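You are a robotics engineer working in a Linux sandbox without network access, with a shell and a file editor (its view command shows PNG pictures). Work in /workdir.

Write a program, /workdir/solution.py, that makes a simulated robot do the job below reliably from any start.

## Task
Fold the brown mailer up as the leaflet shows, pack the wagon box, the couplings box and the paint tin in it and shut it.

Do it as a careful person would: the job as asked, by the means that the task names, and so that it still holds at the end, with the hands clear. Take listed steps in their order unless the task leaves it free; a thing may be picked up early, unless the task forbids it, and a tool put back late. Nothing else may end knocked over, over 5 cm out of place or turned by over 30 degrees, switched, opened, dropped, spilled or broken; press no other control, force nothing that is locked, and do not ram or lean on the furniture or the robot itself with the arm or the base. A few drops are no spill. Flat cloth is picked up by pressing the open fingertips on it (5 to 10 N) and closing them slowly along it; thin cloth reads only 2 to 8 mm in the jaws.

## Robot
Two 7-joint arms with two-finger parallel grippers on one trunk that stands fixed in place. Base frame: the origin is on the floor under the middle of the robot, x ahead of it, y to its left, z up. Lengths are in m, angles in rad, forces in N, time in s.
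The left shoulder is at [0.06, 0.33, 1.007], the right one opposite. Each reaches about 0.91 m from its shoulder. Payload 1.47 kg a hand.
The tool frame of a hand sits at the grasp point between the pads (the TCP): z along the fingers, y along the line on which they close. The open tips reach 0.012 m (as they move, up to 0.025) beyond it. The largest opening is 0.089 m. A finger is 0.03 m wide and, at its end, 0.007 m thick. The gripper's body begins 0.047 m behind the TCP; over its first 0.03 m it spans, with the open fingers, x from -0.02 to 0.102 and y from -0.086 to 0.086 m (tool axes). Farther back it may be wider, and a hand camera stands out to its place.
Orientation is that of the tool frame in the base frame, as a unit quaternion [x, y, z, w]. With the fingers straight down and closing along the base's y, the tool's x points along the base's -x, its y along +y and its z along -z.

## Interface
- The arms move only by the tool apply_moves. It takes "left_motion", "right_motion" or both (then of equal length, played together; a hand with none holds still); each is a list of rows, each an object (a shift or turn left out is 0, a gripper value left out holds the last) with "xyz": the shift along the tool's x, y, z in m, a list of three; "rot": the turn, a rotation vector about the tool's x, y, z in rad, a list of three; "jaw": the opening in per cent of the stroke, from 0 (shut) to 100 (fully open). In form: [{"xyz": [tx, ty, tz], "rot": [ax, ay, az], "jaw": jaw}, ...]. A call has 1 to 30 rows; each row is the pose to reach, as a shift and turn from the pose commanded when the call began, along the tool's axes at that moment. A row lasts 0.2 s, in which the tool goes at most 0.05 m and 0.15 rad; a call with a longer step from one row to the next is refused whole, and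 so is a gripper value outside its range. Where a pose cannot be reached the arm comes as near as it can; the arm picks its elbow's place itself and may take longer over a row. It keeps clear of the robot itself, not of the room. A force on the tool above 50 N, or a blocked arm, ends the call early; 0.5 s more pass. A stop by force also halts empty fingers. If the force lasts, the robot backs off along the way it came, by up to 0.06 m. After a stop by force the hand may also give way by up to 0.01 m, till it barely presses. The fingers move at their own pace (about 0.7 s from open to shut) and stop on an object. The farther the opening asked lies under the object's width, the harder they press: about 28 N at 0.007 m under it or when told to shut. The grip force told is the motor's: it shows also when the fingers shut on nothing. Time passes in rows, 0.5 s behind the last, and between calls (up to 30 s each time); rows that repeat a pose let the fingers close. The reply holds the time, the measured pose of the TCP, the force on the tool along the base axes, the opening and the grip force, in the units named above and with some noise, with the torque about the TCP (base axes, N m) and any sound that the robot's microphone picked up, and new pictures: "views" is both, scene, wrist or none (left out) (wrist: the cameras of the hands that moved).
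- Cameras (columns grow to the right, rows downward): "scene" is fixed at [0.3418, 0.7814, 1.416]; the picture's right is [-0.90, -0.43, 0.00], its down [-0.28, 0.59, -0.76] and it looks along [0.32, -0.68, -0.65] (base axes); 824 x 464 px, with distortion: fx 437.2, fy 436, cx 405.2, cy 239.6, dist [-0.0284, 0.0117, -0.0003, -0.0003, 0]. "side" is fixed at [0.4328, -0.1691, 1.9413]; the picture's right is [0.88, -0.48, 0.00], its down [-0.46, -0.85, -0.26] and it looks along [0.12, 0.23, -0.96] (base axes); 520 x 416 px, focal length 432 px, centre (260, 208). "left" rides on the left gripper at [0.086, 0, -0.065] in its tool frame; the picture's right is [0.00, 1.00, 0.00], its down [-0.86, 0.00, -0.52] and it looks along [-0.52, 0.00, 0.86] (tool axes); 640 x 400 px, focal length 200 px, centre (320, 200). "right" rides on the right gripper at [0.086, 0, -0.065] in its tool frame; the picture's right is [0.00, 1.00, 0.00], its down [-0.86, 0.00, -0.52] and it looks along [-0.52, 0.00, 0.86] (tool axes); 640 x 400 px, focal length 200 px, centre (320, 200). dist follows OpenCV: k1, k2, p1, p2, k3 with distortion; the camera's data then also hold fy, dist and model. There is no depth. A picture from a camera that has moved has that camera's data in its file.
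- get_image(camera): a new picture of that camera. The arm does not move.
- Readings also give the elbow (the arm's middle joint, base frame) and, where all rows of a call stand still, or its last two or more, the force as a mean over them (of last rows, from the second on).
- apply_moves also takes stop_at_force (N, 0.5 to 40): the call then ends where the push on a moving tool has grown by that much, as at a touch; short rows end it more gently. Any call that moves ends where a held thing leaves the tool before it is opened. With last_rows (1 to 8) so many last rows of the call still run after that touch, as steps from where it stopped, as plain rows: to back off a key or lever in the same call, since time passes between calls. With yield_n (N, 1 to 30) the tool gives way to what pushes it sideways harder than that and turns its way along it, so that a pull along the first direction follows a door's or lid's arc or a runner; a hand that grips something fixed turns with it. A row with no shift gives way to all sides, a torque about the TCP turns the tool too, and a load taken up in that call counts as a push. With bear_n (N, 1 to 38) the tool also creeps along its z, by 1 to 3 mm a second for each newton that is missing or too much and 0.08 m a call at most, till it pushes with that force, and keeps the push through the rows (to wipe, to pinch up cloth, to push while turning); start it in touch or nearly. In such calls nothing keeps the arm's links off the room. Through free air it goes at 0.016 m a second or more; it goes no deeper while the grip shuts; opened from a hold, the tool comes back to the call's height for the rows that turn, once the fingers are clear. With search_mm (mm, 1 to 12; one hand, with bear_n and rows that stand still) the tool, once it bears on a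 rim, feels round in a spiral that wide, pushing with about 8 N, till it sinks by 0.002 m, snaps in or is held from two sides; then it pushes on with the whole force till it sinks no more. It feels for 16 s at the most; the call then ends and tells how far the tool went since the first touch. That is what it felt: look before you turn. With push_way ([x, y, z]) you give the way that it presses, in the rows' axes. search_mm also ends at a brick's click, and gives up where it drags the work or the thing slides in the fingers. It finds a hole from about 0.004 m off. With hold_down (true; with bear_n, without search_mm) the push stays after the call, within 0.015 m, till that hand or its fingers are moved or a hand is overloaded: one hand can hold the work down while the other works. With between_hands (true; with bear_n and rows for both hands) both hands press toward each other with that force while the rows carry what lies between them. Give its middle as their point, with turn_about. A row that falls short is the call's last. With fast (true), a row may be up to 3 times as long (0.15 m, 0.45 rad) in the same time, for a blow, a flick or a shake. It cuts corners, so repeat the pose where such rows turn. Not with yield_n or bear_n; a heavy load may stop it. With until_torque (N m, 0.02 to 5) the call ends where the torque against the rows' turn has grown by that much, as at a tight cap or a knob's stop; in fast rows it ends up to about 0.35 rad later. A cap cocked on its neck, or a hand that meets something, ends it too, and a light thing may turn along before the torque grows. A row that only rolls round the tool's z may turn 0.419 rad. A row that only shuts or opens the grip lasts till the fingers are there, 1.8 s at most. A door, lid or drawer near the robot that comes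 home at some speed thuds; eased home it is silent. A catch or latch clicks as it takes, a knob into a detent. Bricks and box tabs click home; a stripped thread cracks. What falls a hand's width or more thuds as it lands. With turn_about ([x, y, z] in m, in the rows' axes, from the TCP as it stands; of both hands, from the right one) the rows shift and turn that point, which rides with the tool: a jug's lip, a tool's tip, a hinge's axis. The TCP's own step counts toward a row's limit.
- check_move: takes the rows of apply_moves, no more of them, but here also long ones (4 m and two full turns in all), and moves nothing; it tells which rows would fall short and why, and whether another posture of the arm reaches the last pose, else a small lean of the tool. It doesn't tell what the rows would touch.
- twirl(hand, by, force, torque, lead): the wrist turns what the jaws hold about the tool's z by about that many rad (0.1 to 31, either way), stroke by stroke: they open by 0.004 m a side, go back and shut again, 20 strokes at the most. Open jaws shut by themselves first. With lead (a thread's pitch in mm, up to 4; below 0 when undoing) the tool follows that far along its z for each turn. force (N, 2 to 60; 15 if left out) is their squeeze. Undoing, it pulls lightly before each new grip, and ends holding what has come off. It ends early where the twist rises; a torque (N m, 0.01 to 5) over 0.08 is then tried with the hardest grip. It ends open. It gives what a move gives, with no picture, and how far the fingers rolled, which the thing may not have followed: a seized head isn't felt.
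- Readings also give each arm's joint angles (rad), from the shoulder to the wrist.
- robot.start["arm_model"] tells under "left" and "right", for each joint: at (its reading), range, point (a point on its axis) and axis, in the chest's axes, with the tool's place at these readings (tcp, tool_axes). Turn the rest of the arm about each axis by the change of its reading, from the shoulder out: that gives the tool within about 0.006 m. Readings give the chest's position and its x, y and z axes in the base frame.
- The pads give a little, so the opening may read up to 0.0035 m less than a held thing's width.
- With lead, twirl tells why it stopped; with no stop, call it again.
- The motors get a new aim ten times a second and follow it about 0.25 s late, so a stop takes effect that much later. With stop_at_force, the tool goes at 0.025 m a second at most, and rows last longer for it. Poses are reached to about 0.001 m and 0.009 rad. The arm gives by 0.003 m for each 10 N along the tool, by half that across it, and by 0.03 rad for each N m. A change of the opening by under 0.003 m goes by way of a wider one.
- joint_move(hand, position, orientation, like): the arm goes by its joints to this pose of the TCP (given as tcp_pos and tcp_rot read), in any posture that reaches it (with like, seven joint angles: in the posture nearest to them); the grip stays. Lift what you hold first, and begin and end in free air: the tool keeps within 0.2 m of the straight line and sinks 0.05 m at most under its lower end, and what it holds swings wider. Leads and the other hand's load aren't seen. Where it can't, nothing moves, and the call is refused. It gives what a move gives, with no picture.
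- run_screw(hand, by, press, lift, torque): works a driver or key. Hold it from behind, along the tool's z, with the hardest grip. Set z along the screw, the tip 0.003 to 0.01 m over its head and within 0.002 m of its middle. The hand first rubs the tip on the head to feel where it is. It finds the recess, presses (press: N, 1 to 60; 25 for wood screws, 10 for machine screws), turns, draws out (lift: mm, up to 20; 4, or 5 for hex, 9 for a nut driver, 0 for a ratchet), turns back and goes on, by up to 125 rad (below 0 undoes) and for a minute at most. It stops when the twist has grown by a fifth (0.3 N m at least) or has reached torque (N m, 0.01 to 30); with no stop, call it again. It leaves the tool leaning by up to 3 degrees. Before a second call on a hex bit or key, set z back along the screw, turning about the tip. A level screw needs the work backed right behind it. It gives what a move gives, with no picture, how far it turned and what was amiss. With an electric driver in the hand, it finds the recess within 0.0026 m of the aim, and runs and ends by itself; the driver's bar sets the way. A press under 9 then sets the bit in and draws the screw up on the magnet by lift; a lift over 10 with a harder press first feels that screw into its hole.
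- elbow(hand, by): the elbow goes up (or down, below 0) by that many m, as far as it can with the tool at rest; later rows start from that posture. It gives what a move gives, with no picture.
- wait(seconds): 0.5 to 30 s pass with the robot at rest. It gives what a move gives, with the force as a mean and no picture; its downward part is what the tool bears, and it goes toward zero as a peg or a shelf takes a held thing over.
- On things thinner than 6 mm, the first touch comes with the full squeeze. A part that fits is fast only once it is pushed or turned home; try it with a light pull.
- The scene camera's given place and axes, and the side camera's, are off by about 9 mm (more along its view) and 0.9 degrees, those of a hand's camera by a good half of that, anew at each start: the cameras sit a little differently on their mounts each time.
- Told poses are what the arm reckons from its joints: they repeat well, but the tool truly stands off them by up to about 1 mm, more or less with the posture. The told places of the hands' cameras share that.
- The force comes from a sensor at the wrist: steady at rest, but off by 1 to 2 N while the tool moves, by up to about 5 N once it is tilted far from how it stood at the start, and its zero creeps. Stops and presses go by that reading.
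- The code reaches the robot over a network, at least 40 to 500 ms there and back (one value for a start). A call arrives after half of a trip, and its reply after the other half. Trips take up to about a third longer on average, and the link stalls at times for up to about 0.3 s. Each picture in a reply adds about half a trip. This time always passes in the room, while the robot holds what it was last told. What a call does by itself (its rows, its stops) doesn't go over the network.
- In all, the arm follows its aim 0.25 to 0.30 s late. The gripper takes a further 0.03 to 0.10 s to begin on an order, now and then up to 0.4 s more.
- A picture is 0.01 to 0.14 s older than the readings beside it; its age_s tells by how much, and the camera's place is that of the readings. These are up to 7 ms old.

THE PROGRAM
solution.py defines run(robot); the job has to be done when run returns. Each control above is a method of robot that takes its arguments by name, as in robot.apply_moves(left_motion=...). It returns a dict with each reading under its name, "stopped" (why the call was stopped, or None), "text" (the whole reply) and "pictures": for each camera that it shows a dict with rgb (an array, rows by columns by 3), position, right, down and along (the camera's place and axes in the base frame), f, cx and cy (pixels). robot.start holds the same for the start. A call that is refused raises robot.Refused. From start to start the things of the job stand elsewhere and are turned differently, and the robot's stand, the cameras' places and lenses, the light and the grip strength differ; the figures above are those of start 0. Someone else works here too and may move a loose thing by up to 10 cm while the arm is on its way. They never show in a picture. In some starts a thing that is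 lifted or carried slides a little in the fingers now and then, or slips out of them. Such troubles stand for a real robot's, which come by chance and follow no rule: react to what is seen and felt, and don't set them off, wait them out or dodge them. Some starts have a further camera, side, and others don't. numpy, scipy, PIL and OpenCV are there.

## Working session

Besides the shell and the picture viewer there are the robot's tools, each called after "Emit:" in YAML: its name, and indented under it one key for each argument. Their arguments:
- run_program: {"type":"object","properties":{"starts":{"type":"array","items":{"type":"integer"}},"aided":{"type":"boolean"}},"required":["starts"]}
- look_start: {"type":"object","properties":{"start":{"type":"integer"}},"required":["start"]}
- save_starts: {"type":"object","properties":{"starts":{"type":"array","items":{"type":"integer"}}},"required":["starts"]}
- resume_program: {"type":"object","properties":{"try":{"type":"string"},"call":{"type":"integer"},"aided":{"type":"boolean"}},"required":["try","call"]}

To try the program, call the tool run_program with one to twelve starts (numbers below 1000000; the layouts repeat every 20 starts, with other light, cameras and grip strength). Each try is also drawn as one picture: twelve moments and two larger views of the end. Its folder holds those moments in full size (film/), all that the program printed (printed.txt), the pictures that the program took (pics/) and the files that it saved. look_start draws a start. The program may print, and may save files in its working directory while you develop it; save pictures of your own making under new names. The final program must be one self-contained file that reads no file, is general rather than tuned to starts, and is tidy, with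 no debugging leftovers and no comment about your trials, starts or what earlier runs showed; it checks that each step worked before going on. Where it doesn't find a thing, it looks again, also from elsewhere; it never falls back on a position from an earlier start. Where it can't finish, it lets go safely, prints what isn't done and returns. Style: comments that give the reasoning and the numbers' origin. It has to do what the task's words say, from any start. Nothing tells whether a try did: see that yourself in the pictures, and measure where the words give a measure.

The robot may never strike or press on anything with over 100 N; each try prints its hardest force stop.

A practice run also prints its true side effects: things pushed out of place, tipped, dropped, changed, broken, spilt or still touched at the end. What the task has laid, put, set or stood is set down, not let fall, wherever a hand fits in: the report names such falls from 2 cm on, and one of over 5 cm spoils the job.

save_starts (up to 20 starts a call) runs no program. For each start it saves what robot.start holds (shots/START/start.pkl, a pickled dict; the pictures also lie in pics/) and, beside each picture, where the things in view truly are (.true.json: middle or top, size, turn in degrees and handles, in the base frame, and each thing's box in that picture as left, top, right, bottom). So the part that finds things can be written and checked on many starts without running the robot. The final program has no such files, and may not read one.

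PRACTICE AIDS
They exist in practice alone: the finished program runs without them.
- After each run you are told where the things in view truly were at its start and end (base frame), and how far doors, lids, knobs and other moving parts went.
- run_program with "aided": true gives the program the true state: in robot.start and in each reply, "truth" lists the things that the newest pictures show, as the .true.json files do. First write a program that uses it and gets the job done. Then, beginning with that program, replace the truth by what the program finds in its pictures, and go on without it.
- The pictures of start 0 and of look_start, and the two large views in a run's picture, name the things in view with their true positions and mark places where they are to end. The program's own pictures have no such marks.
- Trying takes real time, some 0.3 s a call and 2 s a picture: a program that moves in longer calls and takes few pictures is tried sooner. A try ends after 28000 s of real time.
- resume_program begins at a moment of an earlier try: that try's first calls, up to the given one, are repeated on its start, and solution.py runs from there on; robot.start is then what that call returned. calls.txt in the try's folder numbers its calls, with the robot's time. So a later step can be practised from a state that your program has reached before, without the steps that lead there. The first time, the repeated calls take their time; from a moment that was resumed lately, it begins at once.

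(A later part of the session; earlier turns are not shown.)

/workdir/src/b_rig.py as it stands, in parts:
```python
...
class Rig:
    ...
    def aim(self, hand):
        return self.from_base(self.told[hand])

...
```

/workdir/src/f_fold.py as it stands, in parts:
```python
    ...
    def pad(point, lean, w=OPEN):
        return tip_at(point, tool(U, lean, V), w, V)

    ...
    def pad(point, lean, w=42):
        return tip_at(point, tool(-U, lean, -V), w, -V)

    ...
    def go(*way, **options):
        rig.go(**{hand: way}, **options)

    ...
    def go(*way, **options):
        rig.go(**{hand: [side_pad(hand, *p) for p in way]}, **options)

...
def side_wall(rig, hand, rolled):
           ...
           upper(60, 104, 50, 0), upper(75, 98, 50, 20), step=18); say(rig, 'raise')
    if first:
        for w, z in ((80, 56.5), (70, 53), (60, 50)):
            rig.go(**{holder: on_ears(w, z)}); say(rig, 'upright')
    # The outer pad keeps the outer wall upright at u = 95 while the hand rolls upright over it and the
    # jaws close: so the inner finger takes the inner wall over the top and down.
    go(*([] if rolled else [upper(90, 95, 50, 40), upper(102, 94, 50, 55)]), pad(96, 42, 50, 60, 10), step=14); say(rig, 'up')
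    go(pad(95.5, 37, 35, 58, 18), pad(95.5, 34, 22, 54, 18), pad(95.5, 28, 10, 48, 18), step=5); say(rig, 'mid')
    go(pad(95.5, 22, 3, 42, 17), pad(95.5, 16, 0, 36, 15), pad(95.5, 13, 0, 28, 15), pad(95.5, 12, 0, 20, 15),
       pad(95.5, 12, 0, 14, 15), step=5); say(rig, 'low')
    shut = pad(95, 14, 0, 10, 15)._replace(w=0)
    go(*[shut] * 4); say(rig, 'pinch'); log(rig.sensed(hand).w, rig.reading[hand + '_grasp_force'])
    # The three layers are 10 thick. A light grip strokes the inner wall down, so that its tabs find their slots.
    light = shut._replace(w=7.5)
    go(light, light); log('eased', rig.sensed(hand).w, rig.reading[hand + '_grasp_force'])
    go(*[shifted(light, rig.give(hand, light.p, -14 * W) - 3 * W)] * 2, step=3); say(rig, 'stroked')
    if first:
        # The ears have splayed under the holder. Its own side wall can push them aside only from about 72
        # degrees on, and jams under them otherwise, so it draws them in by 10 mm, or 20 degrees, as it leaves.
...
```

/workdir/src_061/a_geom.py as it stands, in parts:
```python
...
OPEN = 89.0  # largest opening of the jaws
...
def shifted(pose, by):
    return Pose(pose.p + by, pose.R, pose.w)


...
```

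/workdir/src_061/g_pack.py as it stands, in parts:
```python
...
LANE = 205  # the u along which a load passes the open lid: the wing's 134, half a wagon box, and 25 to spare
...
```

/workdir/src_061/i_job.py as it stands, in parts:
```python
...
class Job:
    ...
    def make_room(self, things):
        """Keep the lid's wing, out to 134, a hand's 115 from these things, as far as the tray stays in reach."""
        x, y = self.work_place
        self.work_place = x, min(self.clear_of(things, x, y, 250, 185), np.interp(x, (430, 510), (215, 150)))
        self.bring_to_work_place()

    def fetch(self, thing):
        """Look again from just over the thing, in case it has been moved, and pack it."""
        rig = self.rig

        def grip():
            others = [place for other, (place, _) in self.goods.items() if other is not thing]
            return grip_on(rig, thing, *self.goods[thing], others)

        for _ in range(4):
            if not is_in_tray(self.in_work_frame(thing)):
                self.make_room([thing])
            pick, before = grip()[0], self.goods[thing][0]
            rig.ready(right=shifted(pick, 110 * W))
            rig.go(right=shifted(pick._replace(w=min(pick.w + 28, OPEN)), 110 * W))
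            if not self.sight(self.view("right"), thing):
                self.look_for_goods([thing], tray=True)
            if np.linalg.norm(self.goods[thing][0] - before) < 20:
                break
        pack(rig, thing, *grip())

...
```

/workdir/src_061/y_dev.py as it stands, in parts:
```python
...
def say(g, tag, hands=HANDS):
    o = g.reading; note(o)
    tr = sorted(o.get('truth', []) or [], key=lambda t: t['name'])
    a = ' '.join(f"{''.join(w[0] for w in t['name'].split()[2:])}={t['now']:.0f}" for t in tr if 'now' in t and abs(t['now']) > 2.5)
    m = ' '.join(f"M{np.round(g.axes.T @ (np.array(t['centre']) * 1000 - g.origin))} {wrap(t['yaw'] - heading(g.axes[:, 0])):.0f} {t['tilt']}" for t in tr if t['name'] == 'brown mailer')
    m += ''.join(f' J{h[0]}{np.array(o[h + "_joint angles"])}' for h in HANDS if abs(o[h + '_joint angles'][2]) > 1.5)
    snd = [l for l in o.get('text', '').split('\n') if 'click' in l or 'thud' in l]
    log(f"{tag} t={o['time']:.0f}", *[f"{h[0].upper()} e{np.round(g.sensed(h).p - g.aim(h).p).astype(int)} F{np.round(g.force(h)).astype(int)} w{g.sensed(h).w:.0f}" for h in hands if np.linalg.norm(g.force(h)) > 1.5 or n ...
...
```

```bash
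cd /workdir && cat src/g_pack.py && W=240 ./lh 062 87 "pack" "crease" | head -50
```

```text
# ---------------------------------------------------------------------------------------------
# Packing, with the right hand.

BOARD = 6.0  # thickness of the board that the goods stand on
# Where each thing goes in the tray, 170 by 106 inside, and the side of the hand's camera there, away from
# the lid. The jaws close across that side, so the fingers find 20 mm or more beside each thing.
PACKING = {WAGON: ((-22, -16), -U), COUPLINGS: ((-22, 29), -V), TIN: ((50, 4), -U)}
LANE = 205  # the u along which a load passes the open lid: the wing's 134, half a wagon box, and 25 to spare


def is_in_tray(point):
    return (abs(point[:2]) < (85, 56)).all()


def grip_height(thing):
    """Of the tips over the thing's foot: 13 mm down a box's sides, and below the middle of the
    tin, so that it is held even if it lies on its side."""
    return 11 if thing is TIN else thing.size[2] - 13


def grip_on(rig, thing, place, yaw, others):
    """The right hand's pose round a thing at `place` and `yaw` (base frame), and its lean."""
    tips = rig.axes.T @ (place - rig.origin) + grip_height(thing) * W
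    out = (tips - rig.shoulder("right")) * [1, 1, 0]
    # The camera goes on the far side, where the wrist has most play; in the tray, away from the lid.
    side = -U - V if is_in_tray(tips) else out
    if thing is TIN:  # any way round: keep the fingers off the nearest other thing
        camera = rig.axes.T @ min((other - place for other in others), key=np.linalg.norm) * [1, 1, 0]
        camera = -U if is_in_tray(tips) else camera if np.linalg.norm(camera) < 90 else out
    else:
        camera = rig.axes.T @ rot(W, yaw + (90 if thing is COUPLINGS else 0)) @ U
    camera = unit(camera) * (1 if camera @ side >= 0 else -1)
    lean = np.interp(np.linalg.norm(out), (680, 780), (0, 22))  # upright, the hand reaches 700 from the shoulder
    return tip_at(tips, tool(camera, lean, -camera), thing.size[0 if thing is COUPLINGS else 1]), lean


def holds(rig):
    """The goods are 20 mm or more across, whichever way they lie."""
    return rig.aim("right").w == 0 and rig.sensed("right").w > 15


def set_down(rig, pose):
    """Lower the load toward `pose` until it touches. False if it meets something on the way."""
    if not rig.move(right=shifted(pose, 14 * W), stop_at_force=6, carrying=True):
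        return False
    rig.move(right=shifted(pose, -10 * W), stop_at_force=3, step=4, carrying=True); say(rig, 'down'); log(rig.sensed('right').p - pose.p)
    return True


def pack(rig, thing, pick, lean):
    """Carry a thing from the pose `pick` to its place in the tray and set it down."""
    spot, camera = PACKING[thing]
    wide = pick._replace(w=min(pick.w + (14 if is_in_tray(pick.p) else 28), OPEN))
    rig.go(right=[shifted(wide, z * W) for z in (110, 70)])
    rig.move(right=wide, stop_at_force=8, carrying=True); say(rig, 'at')
    if rig.sensed("right").p[2] > pick.p[2] + 7:
        raise Trouble("the fingers met something over the %s" % thing.name)
    shut = rig.aim("right")._replace(w=0)
    rig.go(right=[shut] * 2); say(rig, 'grip'); log(rig.sensed('right').w, rig.force('right'))
    if not holds(rig):
        raise Trouble("the %s is not in the jaws" % thing.name)
    place = tip_at((*spot, CARD + grip_height(thing)), tool(camera, lean, -camera), pick.w)._replace(w=0)
    # No higher than it takes to clear the walls, 64 high, so that a thing that slips has not far to fall.
    lifted, over = shifted(shut, 85 * W), shifted(place, 85 * W)
    # The wrist rolls the way that keeps its camera from passing the shoulder, where its joint ends.
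    out = heading(pick.p - rig.shoulder("right"))
    first, last = (wrap(heading(pose.R[:, 0]) - out) for pose in (lifted, over))
    way = [lifted, Pose(over.p * W + [LANE, -16, 0], rot(W, (last - first) / 2) @ lifted.R, 0), over]
    if is_in_tray(pick.p):
        del way[1]
    elif lifted.p[0] < LANE and lifted.p[1] > 0:
        way.insert(1, shifted(lifted, (LANE - lifted.p[0]) * U))
    placed = rig.move(right=way, carrying=True) and set_down(rig, place)
    if not placed and holds(rig):  # something is in the way: back to where it stood
        raised = shifted(rig.aim("right"), max(over.p[2] - rig.aim("right").p[2], 0) * W)
        nearest = np.argmin([np.linalg.norm(pose.p - raised.p) for pose in way])
        rig.move(right=[raised] + way[nearest::-1], carrying=True)
        set_down(rig, shut)
    let_go = rig.aim("right")._replace(w=max(rig.sensed("right").w, pick.w) + 8)
    rig.go(right=[let_go] * 2 + [shifted(let_go, 100 * W), shifted(let_go, 130 * W + 60 * U)]); say(rig, 'packed')
    if not placed:
        raise Trouble(rig.problem)
STEP pack the goods call=238 t=527
drag grip t=537 | bw=88 liw=92 lwt=88 l=-24 rlw=5 rwt=89 tf=17 M[-1 3 3] 0 0
3.0
dragged t=540 | bw=88 liw=92 lwt=88 l=-23 rlw=5 rwt=89 tf=17 M[-2 4 2] 0 0
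share 0.86 [7603]
LOOK v37 t=548 (434,143,739.4,-91) err[-0.5 -0.7 -0.5] front=87 back=90 lid=63 tuck=80 lo=89 lt=81 li=99 ro=88 rt=81 ri=99
wagon box (array([326.5, 133.1, 6]), -22)
at t=559 | lwt=88 l=-23 riw=90 rlw=5 rwt=89 tf=17 M[-1 0 2] 1 0
grip t=561 | lwt=88 l=-23 riw=90 rlw=5 rwt=89 tf=17 M[-1 0 2] 1 0
41.099999999999994 [0.3 0.6 0.2]
down t=571 | bw=88 fw=87 liw=92 lwt=88 riw=90 rwt=89 M[-1 0 2] 1 0 | stopped in row 5 (right hand)
[0.5 -0.3 -0.7]
packed t=573 | bw=88 fw=87 lwt=88 l=-23 riw=90 rlw=5 rwt=89 tf=17 M[-1 0 2] 1 0
share 0.89 [7106]
LOOK v40 t=580 (433,144,739.4,-90) err[-1.4 -0.1 -0.4] front=87 back=89 lid=63 tuck=81 lo=89 lt=81 li=99 ro=88 rt=81 ri=99
wagon box (array([-22.9, -15.2, 3]), 90)
couplings box (array([251.5, 161.8, 6]), -35)
at t=592 | lwt=88 l=-23 riw=90 rlw=5 rwt=89 tf=17 M[0 1 2] 0 0
grip t=594 | lwt=88 l=-23 riw=90 rlw=5 rwt=89 tf=17 M[0 1 2] 0 0
51.1 [0.1 0.4 0.2]
down t=604 | bw=88 fw=87 liw=92 lwt=88 l=-23 riw=90 M[0 1 2] 0 0 | stopped in row 5 (right hand)
[0.8 -1.4 0.7]
packed t=606 | bw=88 fw=87 l=-23 riw=90 rlw=5 rwt=89 tf=17 M[0 1 2] 0 0
share 0.9 [6423]
LOOK v44 t=611 (433,143,739.4,-90) err[-1.2 -0.5 -0.4] front=87 back=89 lid=63 tuck=81 lo=89 lt=81 li=99 ro=88 rt=81 ri=99
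wagon box (array([-22.9, -14.9, 3]), 90)
couplings box (array([-21.5, 29.4, 3]), 90)
paint tin (array([192 , 211.2, 6]), 58)
at t=627 | bw=87 l=-24 riw=90 rlw=5 rwt=89 tf=17 M[13 24 2] 7 0
grip t=629 | bw=87 l=-24 riw=90 rlw=5 rwt=89 tf=17 M[13 24 2] 7 0
34.0 [0.3 0.4 0.2]
down t=644 | bw=87 l=-24 riw=90 rlw=5 rwt=89 tf=17 M[13 24 2] 7 0 | stopped in row 5 (right hand)
[-1 1.3 1.3]
packed t=647 | lwt=88 l=-24 riw=90 rlw=5 rwt=89 tf=17 M[13 24 2] 7 0
TROUBLE stopped in row 5 (right hand)
share 0.88 [7955]
LOOK v48 t=656 (454,129,739.4,-84) err[-1.5 -0.5 -0.2] front=87 back=89 lid=63 tuck=80 lo=89 lt=81 li=99 ro=88 rt=81 ri=99
wagon box (array([-23.1, -15.2, 3]), 97)
couplings box (array([-22.4, 28.1, 3]), 99)
paint tin None
paint tin None
paint tin (array([198.5, 169.2, 6]), 20)
paint tin (array([197.6, 168.1, 6]), 140)
at t=674 | bw=87 l=-24 riw=90 rlw=5 rwt=89 tf=17 M[0 2 2] 1 0
grip t=676 | bw=87 l=-24 riw=90 rlw=5 rwt=89 tf=17 M[0 2 2] 1 0
34.0 [0.4 0.6 0.4]
down t=684 | bw=87 fw=87 liw=92 lwt=88 l=-25 riw=90 rlw=5 rwt=89 M[0 2 2] 1 0 | stopped in row 5 (right hand)
[-0.6 1 1.1]
packed t=687 | bw=87 fw=87 l=-25 riw=90 rlw=5 rwt=89 tf=17 M[0 4 2] 1 0
share 0.89 [6870]
```

```bash
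cd /workdir && for s in 83 85 89 90; do echo "== $s"; W=250 ./lh 062 $s "lay" "raise the back" | grep -v "^blank\|^calibr\|^ *\[\|^wagon\|^coupl\|^paint\|^heights\|^touch" | head -34; done; W=200 ./lh 062 79 "raise the front" "fold the r" | head -14; W=200 ./lh 062 85 "lock the right" "pack" | grep -E "LOOK|drag|away|share|STEP"; W=200 ./lh 062 87 "lock the right" "pack" | grep -E "LOOK|drag|away|share|STEP|drawn|unheld|stroked"
```

```text
== 83
STEP lay the blank out call=0 t=0
LOOK v4 t=20 (310,21,740.0,-79) err[-1.7 0 -0.1]
LOOK v4 t=20 (311,20,738.7,-79) err
edge 186.43273102260412 flat at 336.8890021702723 160.0
slide 1 -16.661685164855385 [-139.1 58.8 0] (array([-55., 172., 0]), array([124., 0., 0])) 58.243831746128166
on blank t=33 L e[0 1 5] F[-2 -1 9] w0 R e[0 1 5] F[2 -2 12] w0 | M[-1 0 2] 0 0
RESUME stopped in row 8 (right hand): the force on the tool passed its limit 0
RESUME stopped in row 4 (right hand): the force on the tool passed its limit 0
TROUBLE stopped in row 4 (right hand): the force on the tool passed its limit at 50 N (the readings are from after the stop)
LOOK v7 t=45 (339,138,738.7,-87) err[-0.4 -0.8 0]
LOOK v7 t=51 (339,138,739.7,-87) err
LOOK v15 t=73 (339,138,739.7,-87) err[-0.1 -0.8 0.1]
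LOOK v15 t=73 (340,138,739.7,-87) err
work at (440, 220)
STEP raise the back wall call=40 t=73
== 85
STEP lay the blank out call=0 t=0
LOOK v4 t=16 (347,130,740.0,-110) err[-0.5 -3.2 0.2]
LOOK v4 t=16 (347,132,737.9,-109) err
edge 190.79710826878465 flat at 371.1778654277632 197.57313525508482
slide 1 28.931675677741836 [-103.3 -3 0] (array([-124., 0., 0]), array([124., 0., 0])) 55.42762999494664
on blank t=32 L e[-1 1 6] F[-3 -4 14] w0 R e[-2 -1 6] F[3 -2 10] w0 | M[-1 0 3] -1 0
RESUME stopped in row 2 (right hand): the force on the tool passed its limit 5
slid t=35 L e[2 5 6] F[5 3 13] w0 R e[0 -1 5] F[4 -3 12] w0 | M[-70 -4 3] 19 0
LOOK v8 t=39 (366,199,737.9,-90) err[-1.1 -0.3 0.4]
LOOK v8 t=45 (366,199,739.5,-90) err
LOOK v16 t=61 (367,198,739.5,-90) err[-0.3 -1 0.3]
LOOK v16 t=61 (368,199,739.5,-90) err
work at (440, 220)
STEP raise the back wall call=38 t=61
== 89
STEP lay the blank out call=0 t=0
LOOK v4 t=16 (694,258,740.0,123) err[5.4 -5.5 0.4]
LOOK v4 t=16 (690,262,740.1,122) err
edge 436.721924904583 flat at 454.721924904583 255.0
slide 0.35 221.48281742112874 [101 105.1 0] (array([-55., -87., 0]), array([-35., 253., 0])) 35.79154799480773
on blank t=30 L e[-1 -1 4] F[-1 -1 3] w0 R e[0 -1 3] F[-1 1 6] w0 | M[1 0 2] 0 0
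RESUME stopped in row 7 (right hand): the force on the tool passed its limit 5
slid t=35 L e[-3 -2 3] F[-2 -1 5] w0 R e[-1 0 1] F[0 1 3] w0 | M[79 23 1] 21 0
LOOK v7 t=40 (627,316,740.1,143) err[-0.2 -0.6 0.2]
slide 0.35 190.53731108653722 [60.8 65.1 0] (array([-55., -87., 0]), array([55., 172., 0])) 27.916418175116235
on blank t=48 L e[-1 0 4] F[-1 0 4] w0 R e[0 -2 4] F[0 0 4] w0 | M[1 -1 2] 0 0
slid t=51 L e[-1 -3 4] F[-3 -1 8] w0 R e[1 -2 4] F[3 1 7] w0 | M[27 2 1] 24 0
LOOK v9 t=55 (604,330,740.1,167) err[-0.1 -0.4 0.3]
slide 0.5 153.83878967882475 [81.1 37 0] (array([-124., 0., 0]), array([55., 172., 0])) 28.961148998216657
on blank t=63 L e[0 0 4] F[0 0 4] w0 R e[-1 -1 4] F[0 0 3] w0 | M[0 0 1] 0 0
slid t=66 L e[-1 -2 3] F[-3 0 5] w0 R e[-1 0 4] F[2 1 6] w0 | M[17 -22 2] 25 0
LOOK v11 t=70 (591,354,740.1,-168) err[-0.5 -1.1 0.2]
slide 0.5 116.59748092212214 [109.4 23.7 0] (array([-124., 0., 0]), array([55., 87., 0])) 9.02261178067181
on blank t=79 L e[-1 0 3] F[1 0 6] w0 R e[-1 0 3] F[-1 0 3] w0 | M[-1 -1 1] 0 0
slid t=82 L e[-3 1 4] F[-3 1 5] w0 R e[0 -2 4] F[1 -1 4] w0 | M[36 11 2] 15 0
LOOK v13 t=87 (557,335,740.1,-153) err[-0.4 -1.1 0.1]
slide 0.7 93.81312889004185 [85.1 -9.7 0] (array([-124., 0., 0]), array([55., 87., 0])) 9.022611780671781
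on blank t=94 L e[-1 0 3] F[2 -1 6] w0 R e[-1 0 4] F[0 0 3] w0 | M[-1 -1 1] 0 0
slid t=97 L e[-5 0 4] F[-4 1 7] w0 R e[1 0 4] F[1 -1 5] w0 | M[42 -3 2] 20 0
LOOK v15 t=102 (517,316,740.1,-132) err[-0.4 -0.7 0.2]
slide 0.7 62.962455670328154 [54 -23.3 0] (array([-124., 0., 0]), array([55., 87., 0])) 7.5545617795434055
on blank t=109 L e[-1 1 4] F[0 -1 6] w0 R e[-1 -1 4] F[1 0 4] w0 | M[-1 0 1] 0 0
slid t=112 L e[-4 2 4] F[-3 2 7] w0 R e[-1 -1 3] F[1 -1 6] w0 | M[30 -7 1] 15 0
LOOK v17 t=117 (490,297,740.1,-116) err[-0.5 -0.9 0.2]
slide 0.7 38.92663134972494 [31.3 -21.7 0] (array([-124., 0., 0]), array([55., 87., 0])) 5.8413198048556865
on blank t=123 L e[-1 1 4] F[1 -1 6] w0 R e[0 0 4] F[-1 1 3] w0 | M[-1 1 1] 0 0
slid t=124 L e[-2 2 4] F[-2 2 6] w0 R e[-1 -1 4] F[0 -1 4] w0 | M[14 -4 1] 7 0
LOOK v19 t=129 (479,286,740.1,-108) err[-0.7 -1 0.2]
slide 0.7 27.381219422488783 [20.7 -18.8 0] (array([-124., 0., 0]), array([55., 87., 0])) 5.158589300709025
== 90
STEP lay the blank out call=0 t=0
LOOK v4 t=16 (340,47,740.0,-111) err[-2.2 1 0.6]
LOOK v4 t=16 (342,46,738.7,-112) err
edge 192.42321634293728 flat at 364.1758655376243 174.50551932257457
slide 1 32.275485367214344 [-172.3 -34.9 0] (array([-124., 0., 0]), array([124., 0., 0])) 46.954284034355055
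on blank t=31 L e[0 1 5] F[-1 -3 13] w0 R e[-1 0 4] F[2 1 9] w0 | M[0 0 2] 1 0
RESUME stopped in row 3 (right hand): the force on the tool passed its limit 5
RESUME stopped in row 7 (right hand): the force on the tool passed its limit 2
RESUME stopped in row 6 (right hand): the force on the tool passed its limit 0
slid t=38 L e[1 5 5] F[5 2 11] w0 R e[0 0 4] F[4 -1 10] w0 | M[-130 -25 2] 19 0
LOOK v7 t=42 (365,178,738.7,-93) err[-0.4 1.1 -0.1]
LOOK v7 t=50 (365,178,739.2,-93) err
LOOK v15 t=74 (365,177,739.2,-93) err[-0.3 0.6 -0.1]
LOOK v15 t=74 (365,177,739.2,-93) err
work at (440, 220)
STEP raise the back wall call=39 t=74
STEP raise the front wall call=53 t=100
held t=111 L e[-1 10 15] F[1 4 28] w0 | bw=70 l=10 M[0 0 1] -1 0
pushed t=113 L e[-1 13 16] F[0 8 26] w0 R e[-1 -7 2] F[1 -10 7] w44 | bw=70 l=10 M[0 0 1] -1 0
(3, 19) t=114 L e[-1 13 16] F[1 8 26] w0 R e[0 -11 -3] F[0 -13 0] w44 | bw=70 l=10 M[0 0 1] 0 0
(12, 20) t=116 L e[-1 13 16] F[0 9 26] w0 R e[0 -12 -4] F[0 -14 -1] w44 | bw=70 fw=10 l=10 M[0 0 1] 0 0
(25, 21) t=117 L e[-1 13 16] F[1 9 27] w0 R e[-1 -11 -2] F[0 -14 1] w44 | bw=70 fw=22 l=10 M[0 0 1] 0 0
off t=118 L e[-1 10 15] F[0 4 27] w0 R e[1 1 0] F[0 0 2] w41 | bw=70 fw=4 l=10 M[0 0 1] 0 0
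in t=121 L e[-1 10 15] F[0 4 27] w0 R e[1 -13 -1] F[7 -16 5] w44 | bw=70 fw=34 l=10 M[0 0 1] 0 0
RESUME stopped in row 3 (left hand): the force on the tool passed its limit a 8
over t=125 L e[-1 12 15] F[-2 6 30] w0 R e[-2 1 5] F[0 -2 3] w14 | bw=68 fw=129 l=10 M[-1 3 1] 0 0
front t=133 | M[-1 1 1] 0 0
share 0.98 [13254, 13244]
LOOK v19 t=140 (448,211,739.6,-93) err[0.4 0.1 0.1] front=66 back=67 lid=77 tuck=79
STEP fold the right ears in call=73 t=140
STEP lock the right side wall call=152 t=321
away t=382 | lbe=80 lfe=80 liw=4 low=14 lwt=20 riw=90 rwt=89 M[1 0 1] 0 0
share 0.85 [9951, 9936, 8822]
LOOK v32 t=390 (436,215,739.5,-90) err[0.6 -0.6 0] front=88 back=88 lid=64 tuck=81 lfe=81 lbe=84 lo=20 lt=20 ro=89 rt=81 ri=99
STEP lock the left side wall call=188 t=390
away t=431 R e[-4 4 16] F[0 0 18] w0 | bw=87 fw=87 liw=109 l=-23 riw=90 rwt=89 M[0 0 1] 0 0
share 0.86 [7885, 7901, 7463]
LOOK v34 t=442 (436,214,739.5,-90) err[0.1 -0.2 -0.1] front=87 back=87 lid=63 tuck=81 lfe=81 lbe=84 lo=90 lt=46 li=65 ro=89 rt=81 ri=99
away t=479 R e[-4 3 14] F[0 0 18] w0 | bw=87 fw=87 liw=88 l=-23 riw=90 rwt=89 M[-1 0 1] 0 0
share 0.86 [8013, 8005, 7993]
LOOK v36 t=490 (436,214,739.5,-90) err[0.8 0.1 -0.2] front=87 back=88 lid=63 tuck=81 lo=89 lt=81 li=99 ro=89 rt=81 ri=99
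STEP pack the goods call=238 t=490
STEP lock the right side wall call=149 t=336
stroked t=394 L e[0 1 2] F[0 0 6] w62 R e[-3 1 7] F[-1 1 8] w10 | lbe=77 lfe=78 liw=4 low=14 lwt=19 riw=99 rwt=81 M[-2 -2 2] 0 0 | heard: click, click
drawn in t=396 L e[-1 1 2] F[-2 0 5] w62 R e[-3 1 6] F[-2 2 7] w10 | lbe=92 lfe=91 liw=4 low=14 lwt=19 riw=99 rwt=81 M[-2 -2 2] 0 0
unheld t=399 R e[-3 1 6] F[-1 1 7] w9 | bw=90 fw=87 lbe=80 lfe=82 l=-24 riw=99 rlw=5 rwt=81 M[-1 -2 2] 0 0
away t=409 | lbe=80 lfe=82 liw=4 low=14 lwt=19 riw=90 rlw=5 rwt=89 M[0 -3 2] 0 0
share 0.82 [10082, 10057, 9097]
LOOK v31 t=418 (438,222,739.4,-90) err[-2.1 -0.7 -0.2] front=88 back=91 lid=64 tuck=83 lfe=83 lbe=83 lo=17 lt=25 ro=88 rt=81 ri=99
STEP lock the left side wall call=186 t=418
stroked t=454 L e[0 3 4] F[-1 6 7] w11 R e[-5 5 15] F[0 0 19] w0 | fw=87 liw=109 lwt=69 riw=90 rwt=89 M[-1 3 2] 0 0
away t=464 R e[-5 5 15] F[0 0 19] w0 | bw=88 fw=87 liw=109 l=-24 riw=90 rwt=89 M[-1 3 2] 0 0
share 0.84 [8452, 8440, 8029]
LOOK v33 t=475 (438,222,739.4,-91) err[-2.2 -0.3 -0.6] front=88 back=89 lid=62 tuck=81 lo=90 lt=81 li=99 ro=88 rt=81 ri=99
stroked t=506 L e[0 4 4] F[-1 1 8] w10 R e[-4 4 16] F[1 -1 20] w0 | fw=87 liw=100 lwt=80 riw=90 rwt=89 M[0 2 2] 1 0 | heard: click, click
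away t=516 R e[-4 4 16] F[1 -1 19] w0 | bw=88 fw=87 liw=92 l=-24 riw=90 rwt=89 M[0 2 2] 1 0
share 0.85 [8452, 8437, 8427]
LOOK v35 t=527 (437,221,739.4,-90) err[-2.8 -0.4 -0.3] front=88 back=89 lid=62 tuck=81 lo=89 lt=81 li=99 ro=88 rt=81 ri=99
STEP pack the goods call=238 t=527
```

```bash
cd /workdir && for s in 85 87; do W=200 ./lh 062 $s "lock the left" "pack" | sed -E 's/R e\[[^]]*\] F\[[^]]*\] w0//' | grep -v "^raise\|^share"; done; for r in 061 062; do for d in runs/${r}_*; do s=${d##*start}; echo -n "$r $s: "; W=200 ./lh $r $s "lock the left" "pack" | sed -E 's/R e\[[^]]*\] F\[[^]]*\] w0//' | grep -E "^(pinch|eased|stroked)" | head -3 | sed -E 's/ t=[0-9]+//; s/riw=[0-9]+ rwt=[0-9]+//; s/heard: //; s/ +/ /g' | tr '\n' ' '; echo; done; done
```

```text
STEP lock the left side wall call=188 t=390
up t=414  | bw=87 liw=13 lwt=46 riw=90 rwt=89 M[-1 0 1] 0 0
mid t=416 L e[0 -1 2] F[-2 1 3] w48  | bw=87 liw=26 lwt=99 riw=90 rwt=89 M[-1 0 1] 0 0
low t=418 L e[5 0 6] F[0 -16 36] w25  | bw=87 liw=66 lwt=96 riw=90 rwt=89 M[-1 0 1] 0 0
pinch t=419 L e[6 0 4] F[2 -13 30] w24  | bw=87 liw=73 lwt=91 riw=90 rwt=89 M[-1 0 1] 0 0
23.5 25.1
eased 19.5 20.7
stroked t=423 L e[1 3 6] F[0 5 8] w11  | bw=87 liw=109 lwt=70 riw=90 rwt=89 M[0 0 1] 0 0
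open t=425 L e[1 -2 1] F[0 0 0] w30  | bw=87 liw=109 lwt=70 riw=90 rwt=89 M[0 0 1] 0 0
seat t=428 L e[1 5 12] F[1 -2 23] w0  | bw=87 fw=87 liw=109 lwt=70 riw=90 rwt=89 M[0 0 1] 0 0
away t=431  | bw=87 fw=87 liw=109 l=-23 riw=90 rwt=89 M[0 0 1] 0 0
clicks 0
LOOK v34 t=442 (436,214,739.5,-90) err[0.1 -0.2 -0.1] front=87 back=87 lid=63 tuck=81 lfe=81 lbe=84 lo=90 lt=46 li=65 ro=89 rt=81 ri=99
again t=461  | fw=87 liw=109 lwt=70 riw=90 rwt=89 M[-1 0 1] 0 0
up t=462 L e[-1 0 1] F[1 1 -1] w60  | fw=87 liw=109 lwt=70 riw=90 rwt=89 M[-1 0 1] 0 0
mid t=464 L e[-1 0 2] F[-2 1 1] w48  | fw=87 liw=71 low=87 lwt=61 riw=90 rwt=89 M[-1 0 1] 0 0
low t=466 L e[1 0 3] F[0 -2 9] w16  | fw=87 liw=100 lwt=73 riw=90 rwt=89 M[-1 0 1] 0 0
pinch t=468 L e[0 0 1] F[-2 2 -2] w9  | fw=87 liw=110 lwt=70 riw=90 rwt=89 M[-1 0 1] 0 0
9.2 10.5
eased 9.2 10.8
HEARD ['heard: click, click']
stroked t=470 L e[0 3 7] F[-2 -1 16] w9  | fw=87 liw=100 lwt=81 riw=90 rwt=89 M[-1 0 1] 0 0 | heard: click, click
open t=471  | fw=87 liw=99 lwt=80 riw=90 rwt=89 M[-1 0 1] 0 0
seat t=476 L e[1 7 13] F[1 0 21] w0  | bw=87 fw=87 liw=88 lwt=93 riw=90 rwt=89 M[-1 0 1] 0 0
away t=479  | bw=87 fw=87 liw=88 l=-23 riw=90 rwt=89 M[-1 0 1] 0 0
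clicks 2
LOOK v36 t=490 (436,214,739.5,-90) err[0.8 0.1 -0.2] front=87 back=88 lid=63 tuck=81 lo=89 lt=81 li=99 ro=89 rt=81 ri=99
STEP pack the goods call=238 t=490
STEP lock the left side wall call=186 t=418
up t=443 L e[0 -2 0] F[-1 1 3] w60  | fw=87 liw=13 lwt=47 riw=90 rwt=89 M[-1 2 2] 0 0
mid t=445 L e[0 -1 1] F[-2 1 2] w48  | fw=87 liw=28 lwt=99 riw=90 rwt=89 M[-1 2 2] 0 0
low t=448 L e[6 -1 5] F[0 -16 41] w26  | fw=87 liw=63 lwt=97 riw=90 rwt=89 M[-1 3 2] 0 0
pinch t=449 L e[7 0 3] F[3 -14 33] w26  | fw=87 liw=66 lwt=96 riw=90 rwt=89 M[-1 3 2] 0 0
25.5 22.2
eased 21.1 22.1
stroked t=454 L e[0 3 4] F[-1 6 7] w11  | fw=87 liw=109 lwt=69 riw=90 rwt=89 M[-1 3 2] 0 0
open t=455  | fw=87 liw=109 lwt=69 riw=90 rwt=89 M[-1 3 2] 0 0
seat t=461 L e[0 8 14] F[0 1 24] w0  | bw=88 fw=87 liw=109 lwt=70 riw=90 rwt=89 M[-1 3 2] 0 0
away t=464  | bw=88 fw=87 liw=109 l=-24 riw=90 rwt=89 M[-1 3 2] 0 0
clicks 0
LOOK v33 t=475 (438,222,739.4,-91) err[-2.2 -0.3 -0.6] front=88 back=89 lid=62 tuck=81 lo=90 lt=81 li=99 ro=88 rt=81 ri=99
again t=495  | fw=87 liw=109 lwt=69 riw=90 rwt=89 M[0 2 2] 1 0
up t=497  | fw=87 liw=109 lwt=69 riw=90 rwt=89 M[0 2 2] 1 0
mid t=499 L e[-1 1 0] F[-3 0 2] w48  | fw=87 liw=71 low=87 lwt=62 riw=90 rwt=89 M[0 2 2] 1 0
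low t=502 L e[1 1 1] F[-1 -1 7] w16  | fw=87 liw=101 lwt=72 riw=90 rwt=89 M[0 3 2] 1 0
pinch t=503 L e[0 1 -1] F[-1 3 -1] w9  | fw=87 liw=110 lwt=70 riw=90 rwt=89 M[0 2 2] 1 0
9.2 27.1
eased 9.6 4.6
HEARD ['heard: click, click']
stroked t=506 L e[0 4 4] F[-1 1 8] w10  | fw=87 liw=100 lwt=80 riw=90 rwt=89 M[0 2 2] 1 0 | heard: click, click
open t=508  | fw=87 liw=99 lwt=80 riw=90 rwt=89 M[0 2 2] 1 0
seat t=513 L e[0 7 13] F[0 1 22] w0  | bw=88 fw=87 liw=92 lwt=89 riw=90 rwt=89 M[0 2 2] 1 0
away t=516  | bw=88 fw=87 liw=92 l=-24 riw=90 rwt=89 M[0 2 2] 1 0
clicks 2
LOOK v35 t=527 (437,221,739.4,-90) err[-2.8 -0.4 -0.3] front=88 back=89 lid=62 tuck=81 lo=89 lt=81 li=99 ro=88 rt=81 ri=99
STEP pack the goods call=238 t=527
061 60: pinch L e[1 0 -1] F[3 3 0] w9 | fw=87 liw=109 lwt=71 M[0 3 2] 0 0 eased 9.2 5.1 stroked L e[1 2 3] F[1 0 12] w9 | fw=87 liw=99 lwt=81 M[0 2 2] 1 0 | click, click 
061 61: pinch L e[0 -1 1] F[1 2 2] w10 | fw=85 liw=109 lwt=71 M[0 3 1] 0 0 eased 9.700000000000001 19.9 stroked L e[0 2 11] F[2 -4 23] w10 | fw=85 liw=108 lwt=73 M[0 3 1] 0 0 
061 64: pinch L e[6 0 1] F[6 -5 17] w23 | fw=86 liw=78 lwt=87 M[0 3 1] 0 0 eased 18.0 15.2 stroked L e[0 2 4] F[0 1 10] w10 | fw=86 liw=107 lwt=74 M[0 3 1] 0 0 
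061 66: pinch L e[-1 -1 -1] F[-2 2 1] w9 | bw=85 liw=103 lwt=77 M[-1 1 3] 0 0 eased 9.6 7.6 stroked L e[-1 3 5] F[-3 0 10] w10 | bw=85 liw=101 lwt=79 M[-1 1 2] 0 0 
061 69: pinch L e[0 -1 2] F[-3 0 5] w9 | bw=83 liw=111 lwt=70 M[0 -1 1] 0 0 eased 9.2 5.2 stroked L e[0 1 6] F[-3 0 8] w10 | bw=83 liw=105 lwt=75 M[0 -1 1] 0 0 
061 71: pinch L e[0 1 3] F[-2 2 3] w9 | fw=87 liw=108 lwt=72 M[-1 3 1] 0 0 eased 9.5 4.8 stroked L e[0 3 4] F[-2 1 7] w10 | fw=87 liw=98 lwt=82 M[-1 3 1] 0 0 | click, click 
061 72: pinch L e[0 1 0] F[0 2 -1] w9 | fw=86 liw=109 lwt=71 M[1 -1 1] 0 0 eased 9.1 4.4 stroked L e[0 3 2] F[0 2 5] w10 | fw=86 liw=99 lwt=82 M[1 -1 1] 1 0 | click, click 
061 73: pinch L e[5 0 10] F[3 -11 28] w36 | fw=85 lbe=106 lfe=104 liw=11 low=39 lwt=108 M[1 2 2] 0 0 eased 30.0 11.5 pinch L e[1 2 2] F[2 -1 6] w3 | bw=84 fw=84 lbe=92 lfe=92 liw=74 M[-1 0 2] 0 0 
061 74: pinch L e[-1 -1 -1] F[3 3 -5] w10 | fw=87 liw=111 lwt=70 M[-1 -2 2] 1 0 eased 9.700000000000001 4.7 stroked L e[-1 3 3] F[0 -2 9] w10 | fw=87 liw=100 lwt=80 M[-1 -2 1] 0 0 | click, click 
061 75: pinch L e[1 0 -1] F[0 2 0] w9 | fw=84 liw=108 lwt=72 M[1 0 1] 0 0 eased 9.5 5.0 stroked L e[1 4 3] F[2 2 6] w10 | fw=84 liw=105 lwt=75 M[1 1 1] 0 0 
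061 77: pinch L e[4 1 4] F[0 -9 20] w19 | bw=85 liw=90 lwt=79 M[0 0 1] 0 0 eased 9.6 18.8 stroked L e[1 2 3] F[-1 -3 11] w10 | bw=85 liw=97 lwt=84 M[1 -1 1] 0 0 
061 79: pinch L e[-1 3 4] F[0 -2 10] w9 | fw=86 liw=110 lwt=70 M[0 1 1] 0 0 eased 9.299999999999999 4.4 stroked L e[-1 4 3] F[1 1 7] w10 | fw=86 liw=99 lwt=81 M[0 1 1] 0 0 | click, click 
062 73: pinch L e[0 2 3] F[-2 1 6] w9 | fw=87 liw=109 lwt=71 M[0 2 2] 0 0 eased 9.2 13.0 stroked L e[0 5 8] F[-1 -1 17] w10 | fw=86 liw=100 lwt=80 M[0 2 2] 0 0 | click, click 
062 79: pinch L e[5 1 5] F[3 -6 17] w21 | bw=88 liw=83 lwt=84 M[0 0 1] 0 0 eased 9.6 17.6 stroked L e[1 2 3] F[1 2 4] w10 | bw=88 liw=97 lwt=84 M[1 -1 1] 0 0 | click, click 
062 82: pinch L e[0 0 0] F[-1 4 -2] w10 | fw=83 liw=110 lwt=70 M[1 -1 1] 1 0 eased 9.299999999999999 12.7 stroked L e[0 3 6] F[-1 -1 16] w10 | fw=83 liw=106 lwt=74 M[1 -1 1] 1 0 
062 83: pinch L e[6 2 4] F[2 -9 23] w23 | fw=87 liw=76 lwt=88 M[-1 4 1] 0 0 eased 9.5 13.9 stroked L e[1 5 7] F[-3 0 19] w9 | fw=87 liw=99 lwt=81 M[0 3 1] 0 0 | click, click 
062 85: pinch L e[6 0 4] F[2 -13 30] w24 | bw=87 liw=73 lwt=91 M[-1 0 1] 0 0 eased 19.5 20.7 stroked L e[1 3 6] F[0 5 8] w11 | bw=87 liw=109 lwt=70 M[0 0 1] 0 0 
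062 87: pinch L e[7 0 3] F[3 -14 33] w26 | fw=87 liw=66 lwt=96 M[-1 3 2] 0 0 eased 21.1 22.1 stroked L e[0 3 4] F[-1 6 7] w11 | fw=87 liw=109 lwt=69 M[-1 3 2] 0 0 
062 88: pinch L e[7 2 2] F[7 -8 20] w23 | fw=87 liw=77 lwt=88 M[1 2 1] 0 0 eased 20.8 17.4 stroked L e[1 6 4] F[0 4 10] w10 | fw=87 liw=106 lwt=75 M[1 2 1] 0 0 
062 89: pinch L e[-1 -1 4] F[0 -3 10] w9 | fw=86 liw=108 lwt=72 M[-1 0 1] 0 0 eased 9.6 4.6 stroked L e[-1 2 5] F[0 2 8] w10 | fw=86 liw=99 lwt=82 M[-1 0 1] 0 0 | click, click 
062 90: pinch L e[0 -1 0] F[2 2 0] w9 | fw=83 liw=110 lwt=70 M[0 1 2] 0 0 eased 9.2 13.1 stroked L e[0 3 6] F[2 -2 16] w9 | fw=83 liw=106 lwt=75 M[0 1 2] 0 0 
062 93: pinch L e[0 -1 2] F[-2 2 2] w9 | fw=87 liw=106 lwt=74 M[-1 0 1] 0 0 eased 9.5 4.7 stroked L e[0 2 4] F[-2 1 6] w10 | fw=87 liw=100 lwt=81 M[0 0 1] 0 0 | click, click 
062 96: pinch L e[-2 0 1] F[-2 0 5] w9 | fw=87 liw=109 lwt=72 M[-2 2 1] 0 0 eased 9.700000000000001 6.3 stroked L e[-2 3 6] F[-2 0 10] w9 | fw=87 liw=100 lwt=81 M[-2 2 1] 0 0 | click, click 
062 98: pinch L e[5 0 3] F[4 -7 22] w22 | bw=87 liw=82 lwt=84 M[0 -1 0] 0 0 eased 9.5 15.9 stroked L e[1 3 10] F[1 -5 25] w10 | bw=87 liw=99 lwt=81 M[1 -1 0] 1 0 | click, click 
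```

```bash
cd /workdir && for r in 062; do for d in runs/${r}_*; do s=${d##*start}; echo -n "$r $s: "; W=250 ./lh $r $s "lock the right" "lock the left" | sed -E 's/ L e\[[^]]*\] F\[[^]]*\] w[0-9]+//; s/l(be|fe|iw|ow|wt)=[0-9]+//g' | grep -E "^(low|pinch|stroked)" | head -3 | sed -E 's/ t=[0-9]+//; s/heard: //; s/ +/ /g' | tr '\n' ' '; echo; done; done; sed -n 1,200p src/a_geom.py | grep -n "def tip_at" -A22; cat mk
```

```text
062 73: low R e[-4 0 6] F[-5 1 6] w20 | riw=86 rwt=82 M[0 0 2] 0 0 pinch R e[-2 0 4] F[-2 0 6] w9 | riw=110 rwt=70 M[-1 0 2] 0 0 stroked R e[-3 1 7] F[-3 2 7] w10 | riw=99 rwt=81 M[0 -1 2] 0 0 | click, click 
062 79: low R e[-3 1 5] F[-2 0 6] w21 | riw=83 rwt=84 M[-1 -2 1] 0 0 pinch R e[-1 0 3] F[-1 1 5] w9 | riw=109 rwt=71 M[-2 -3 1] 0 0 stroked R e[-3 1 6] F[-2 1 7] w9 | riw=99 rwt=81 M[-1 -3 1] 0 0 | click, click 
062 82: low R e[-3 1 4] F[-4 0 6] w20 | riw=87 rwt=81 M[0 -2 1] 0 0 pinch R e[-1 0 2] F[-2 1 5] w9 | riw=110 rwt=70 M[-1 -3 1] 0 0 stroked R e[-3 2 12] F[1 -2 16] w9 | riw=108 rwt=72 M[-1 -3 1] 0 0 
062 83: low R e[-3 0 4] F[-3 -1 8] w20 | riw=88 rwt=80 M[-1 -1 1] 0 0 pinch R e[-1 0 2] F[0 -1 5] w9 | riw=109 rwt=71 M[-1 -1 1] 0 0 stroked R e[-3 1 7] F[-3 1 7] w10 | riw=100 rwt=81 M[-1 -1 1] -1 0 | click, click 
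062 85: low R e[-4 0 4] F[-3 0 6] w21 | riw=81 rwt=85 M[-1 0 1] 0 0 pinch R e[-1 0 2] F[0 0 6] w9 | riw=109 rwt=71 M[-1 0 1] 0 0 stroked R e[-3 1 6] F[-1 1 8] w10 | riw=100 rwt=81 M[-1 0 1] 0 0 | click, click 
062 87: low R e[-4 0 4] F[-4 1 6] w20 | riw=85 rwt=82 M[-2 -1 2] 0 0 pinch R e[-1 0 3] F[1 1 7] w9 | riw=109 rwt=71 M[-2 -1 2] 0 0 stroked R e[-3 1 7] F[-1 1 8] w10 | riw=99 rwt=81 M[-2 -2 2] 0 0 | click, click 
062 88: low R e[-2 0 2] F[-3 0 6] w19 | riw=92 rwt=78 M[1 -3 1] 0 0 pinch R e[0 0 0] F[-2 1 3] w9 | riw=110 rwt=71 M[0 -3 1] 0 0 stroked R e[-2 1 6] F[-2 2 9] w9 | riw=100 rwt=80 M[1 -3 1] 0 0 | click, click 
062 89: low R e[-3 1 4] F[-4 1 6] w20 | riw=88 rwt=80 M[-1 0 1] 0 0 pinch R e[0 1 2] F[-1 0 6] w9 | riw=108 rwt=72 M[-1 0 1] 0 0 stroked R e[-2 3 7] F[-2 2 9] w9 | riw=99 rwt=81 M[0 -1 1] 0 0 | click, click 
062 90: low R e[-2 0 4] F[-2 1 4] w18 | riw=94 rwt=77 M[-2 -2 2] 0 0 pinch R e[-1 0 2] F[-1 2 3] w9 | riw=111 rwt=69 M[-3 -2 2] 0 0 stroked R e[-4 2 11] F[2 0 14] w9 | riw=110 rwt=70 M[-3 -2 2] 0 0 
062 93: low R e[-2 0 3] F[-2 -2 7] w18 | riw=92 rwt=78 M[1 -2 1] 1 0 pinch R e[-1 0 1] F[-1 0 5] w9 | riw=110 rwt=70 M[-1 -2 1] 1 0 stroked R e[-3 2 6] F[-3 1 7] w9 | riw=100 rwt=80 M[0 -2 1] 1 0 | click, click 
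062 96: low R e[-3 1 4] F[-3 0 5] w18 | riw=92 rwt=78 M[-1 -2 1] 0 0 pinch R e[-1 1 2] F[-3 1 2] w9 | riw=107 rwt=73 M[-2 -2 1] 0 0 stroked R e[-3 1 6] F[-3 2 9] w10 | riw=100 rwt=81 M[-1 -2 1] -1 0 | click, click 
062 98: low R e[-2 0 4] F[1 -1 10] w17 | riw=96 rwt=75 M[0 -2 0] 0 0 pinch R e[-1 0 1] F[-1 0 4] w9 | riw=110 rwt=70 M[0 -2 0] 0 0 stroked R e[-3 2 9] F[-1 1 12] w10 | riw=100 rwt=80 M[0 -2 0] 0 0 | click, click 
71:def tip_at(point, R, w=0.0, toward=None):
72-    """The pose with the middle between the tips at `point`, or, given a
73-    direction, with the tip of the pad that lies on that side."""
74-    side = 0 if toward is None else np.sign(R[:, 1] @ toward)
75-    return Pose(np.asarray(point, float) - R @ [0, side * w / 2, tip_length(w)], R, w)
76-
77-
78-def shifted(pose, by):
79-    return Pose(pose.p + by, pose.R, pose.w)
80-
81-
82-def backed(pose, by):
83-    return shifted(pose, -by * pose.R[:, 2])
84-
85-
86-def between(a, b, t):
87-    turn = Rotation.from_matrix(b.R @ a.R.T).as_rotvec()
88-    return Pose(a.p + (b.p - a.p) * t, Rotation.from_rotvec(turn * t).as_matrix() @ a.R, a.w + (b.w - a.w) * t)
89-
90-
91-def angle_between(a, b):
92-    return np.degrees(Rotation.from_matrix(b.R @ a.R.T).magnitude())
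93-
#!/usr/bin/env python3
# mk [until=step] [from=run_startN:step]  -> dev build ;  mk final -> stripped build
import sys,glob,re,pickle,py_compile,time,os
os.chdir('/workdir'); a=dict((x.split('=')+[''])[:2] for x in sys.argv[1:])
s=''.join(open(f).read() for f in sorted(glob.glob('src/[a-x]_*.py')))
if 'final' in a:
    D='(say|log|heard|keep|report|broke|mark|DEBUG)'
    out=[]
    for l in s.split('\n'):
        if re.match(r'\s*'+D+r'[(.\[ ]',l) or 'steps = begin(' in l: continue
        out.append(re.sub(r'; '+D+r'\(.*','',l))
    s=re.sub(r'\n{4,}','\n\n\n','\n'.join(out)).rstrip()+'\n'
else:
    res=[]
    for one in a['from'].split(',') if 'from' in a else []:
        run,step=one.split(':'); f=glob.glob(f'runs/{run}/job_*{step}*.pkl'); assert len(f)==1,f
        blob=open(f[0],'rb').read(); name=f[0].split('job_')[1][:-4].replace('_',' '); res.append((name,blob,float([l for l in open(f'runs/{run}/log.txt') if l.startswith('STEP '+name)][0].split('t=')[1]))); print('resume',run,'call',pickle.loads(blob)['call'])
    s+=open('src/y_dev.py').read()+f"RESUME = {res!r}\nUNTIL = {a.get('until')!r}\n"
open('solution.py','w').write(s); py_compile.compile('solution.py',doraise=True); print('built',len(s.split('\n')),'lines',time.strftime('%T'))
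```

```bash
cd /workdir && cp -r src src_062 && python3 - <<'E'
p='src/f_fold.py'; s=open(p).read()
old='''    go(pad(95.5, 22, 3, 42, 17), pad(95.5, 16, 0, 36, 15), pad(95.5, 13, 0, 28, 15), pad(95.5, 12, 0, 20, 15),
       pad(95.5, 12, 0, 14, 15), step=5); say(rig, 'low')
'''
new='''    # At an opening of 28 the tabs meet the base, and the inner wall has to ride up 3 mm over them. The
    # hand rises with it, or the finger's friction would jam it there.
    go(pad(95.5, 22, 3, 42, 17), pad(95.5, 16, 0, 37, 15), pad(95.5, 13, 0, 32, 15), step=5); say(rig, 'low0')
    go(pad(95.5, 15, 0, 26, 15), pad(95.5, 18, 0, 20, 15), pad(95.5, 20, 0, 14, 15), step=5); say(rig, 'low')
'''
assert old in s
open(p,'w').write(s.replace(old,new))
p='src/i_job.py'; s=open(p).read()
old='''                self.make_room([thing])
            pick, before'''
new='''                self.make_room([thing])
                # Sideways first: the straight way to a thing farther back leads through the lid's wing.
                rig.go(right=shifted(rig.aim("right"), max(LANE + OPEN / 2 - rig.aim("right").p[0], 0) * U))
            pick, before'''
assert old in s
open(p,'w').write(s.replace(old,new))
E
./mk from=062_start85:left_side_wall 2>&1 | tail -3; ls runs/062_start85/job_*left_side*; ./mk from=062_start85:lock_the_left,062_start87:lock_the_left until="pack the goods"
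```

```text
    run,step=one.split(':'); f=glob.glob(f'runs/{run}/job_*{step}*.pkl'); assert len(f)==1,f
                                                                                 ^^^^^^^^^
AssertionError: ['runs/062_start85/job_lock_the_left_side_wall.pkl', 'runs/062_start85/job_curl_the_left_side_wall.pkl']
runs/062_start85/job_curl_the_left_side_wall.pkl
runs/062_start85/job_lock_the_left_side_wall.pkl
resume 062_start85 call 188
resume 062_start87 call 186
built 1666 lines 21:50:32
```

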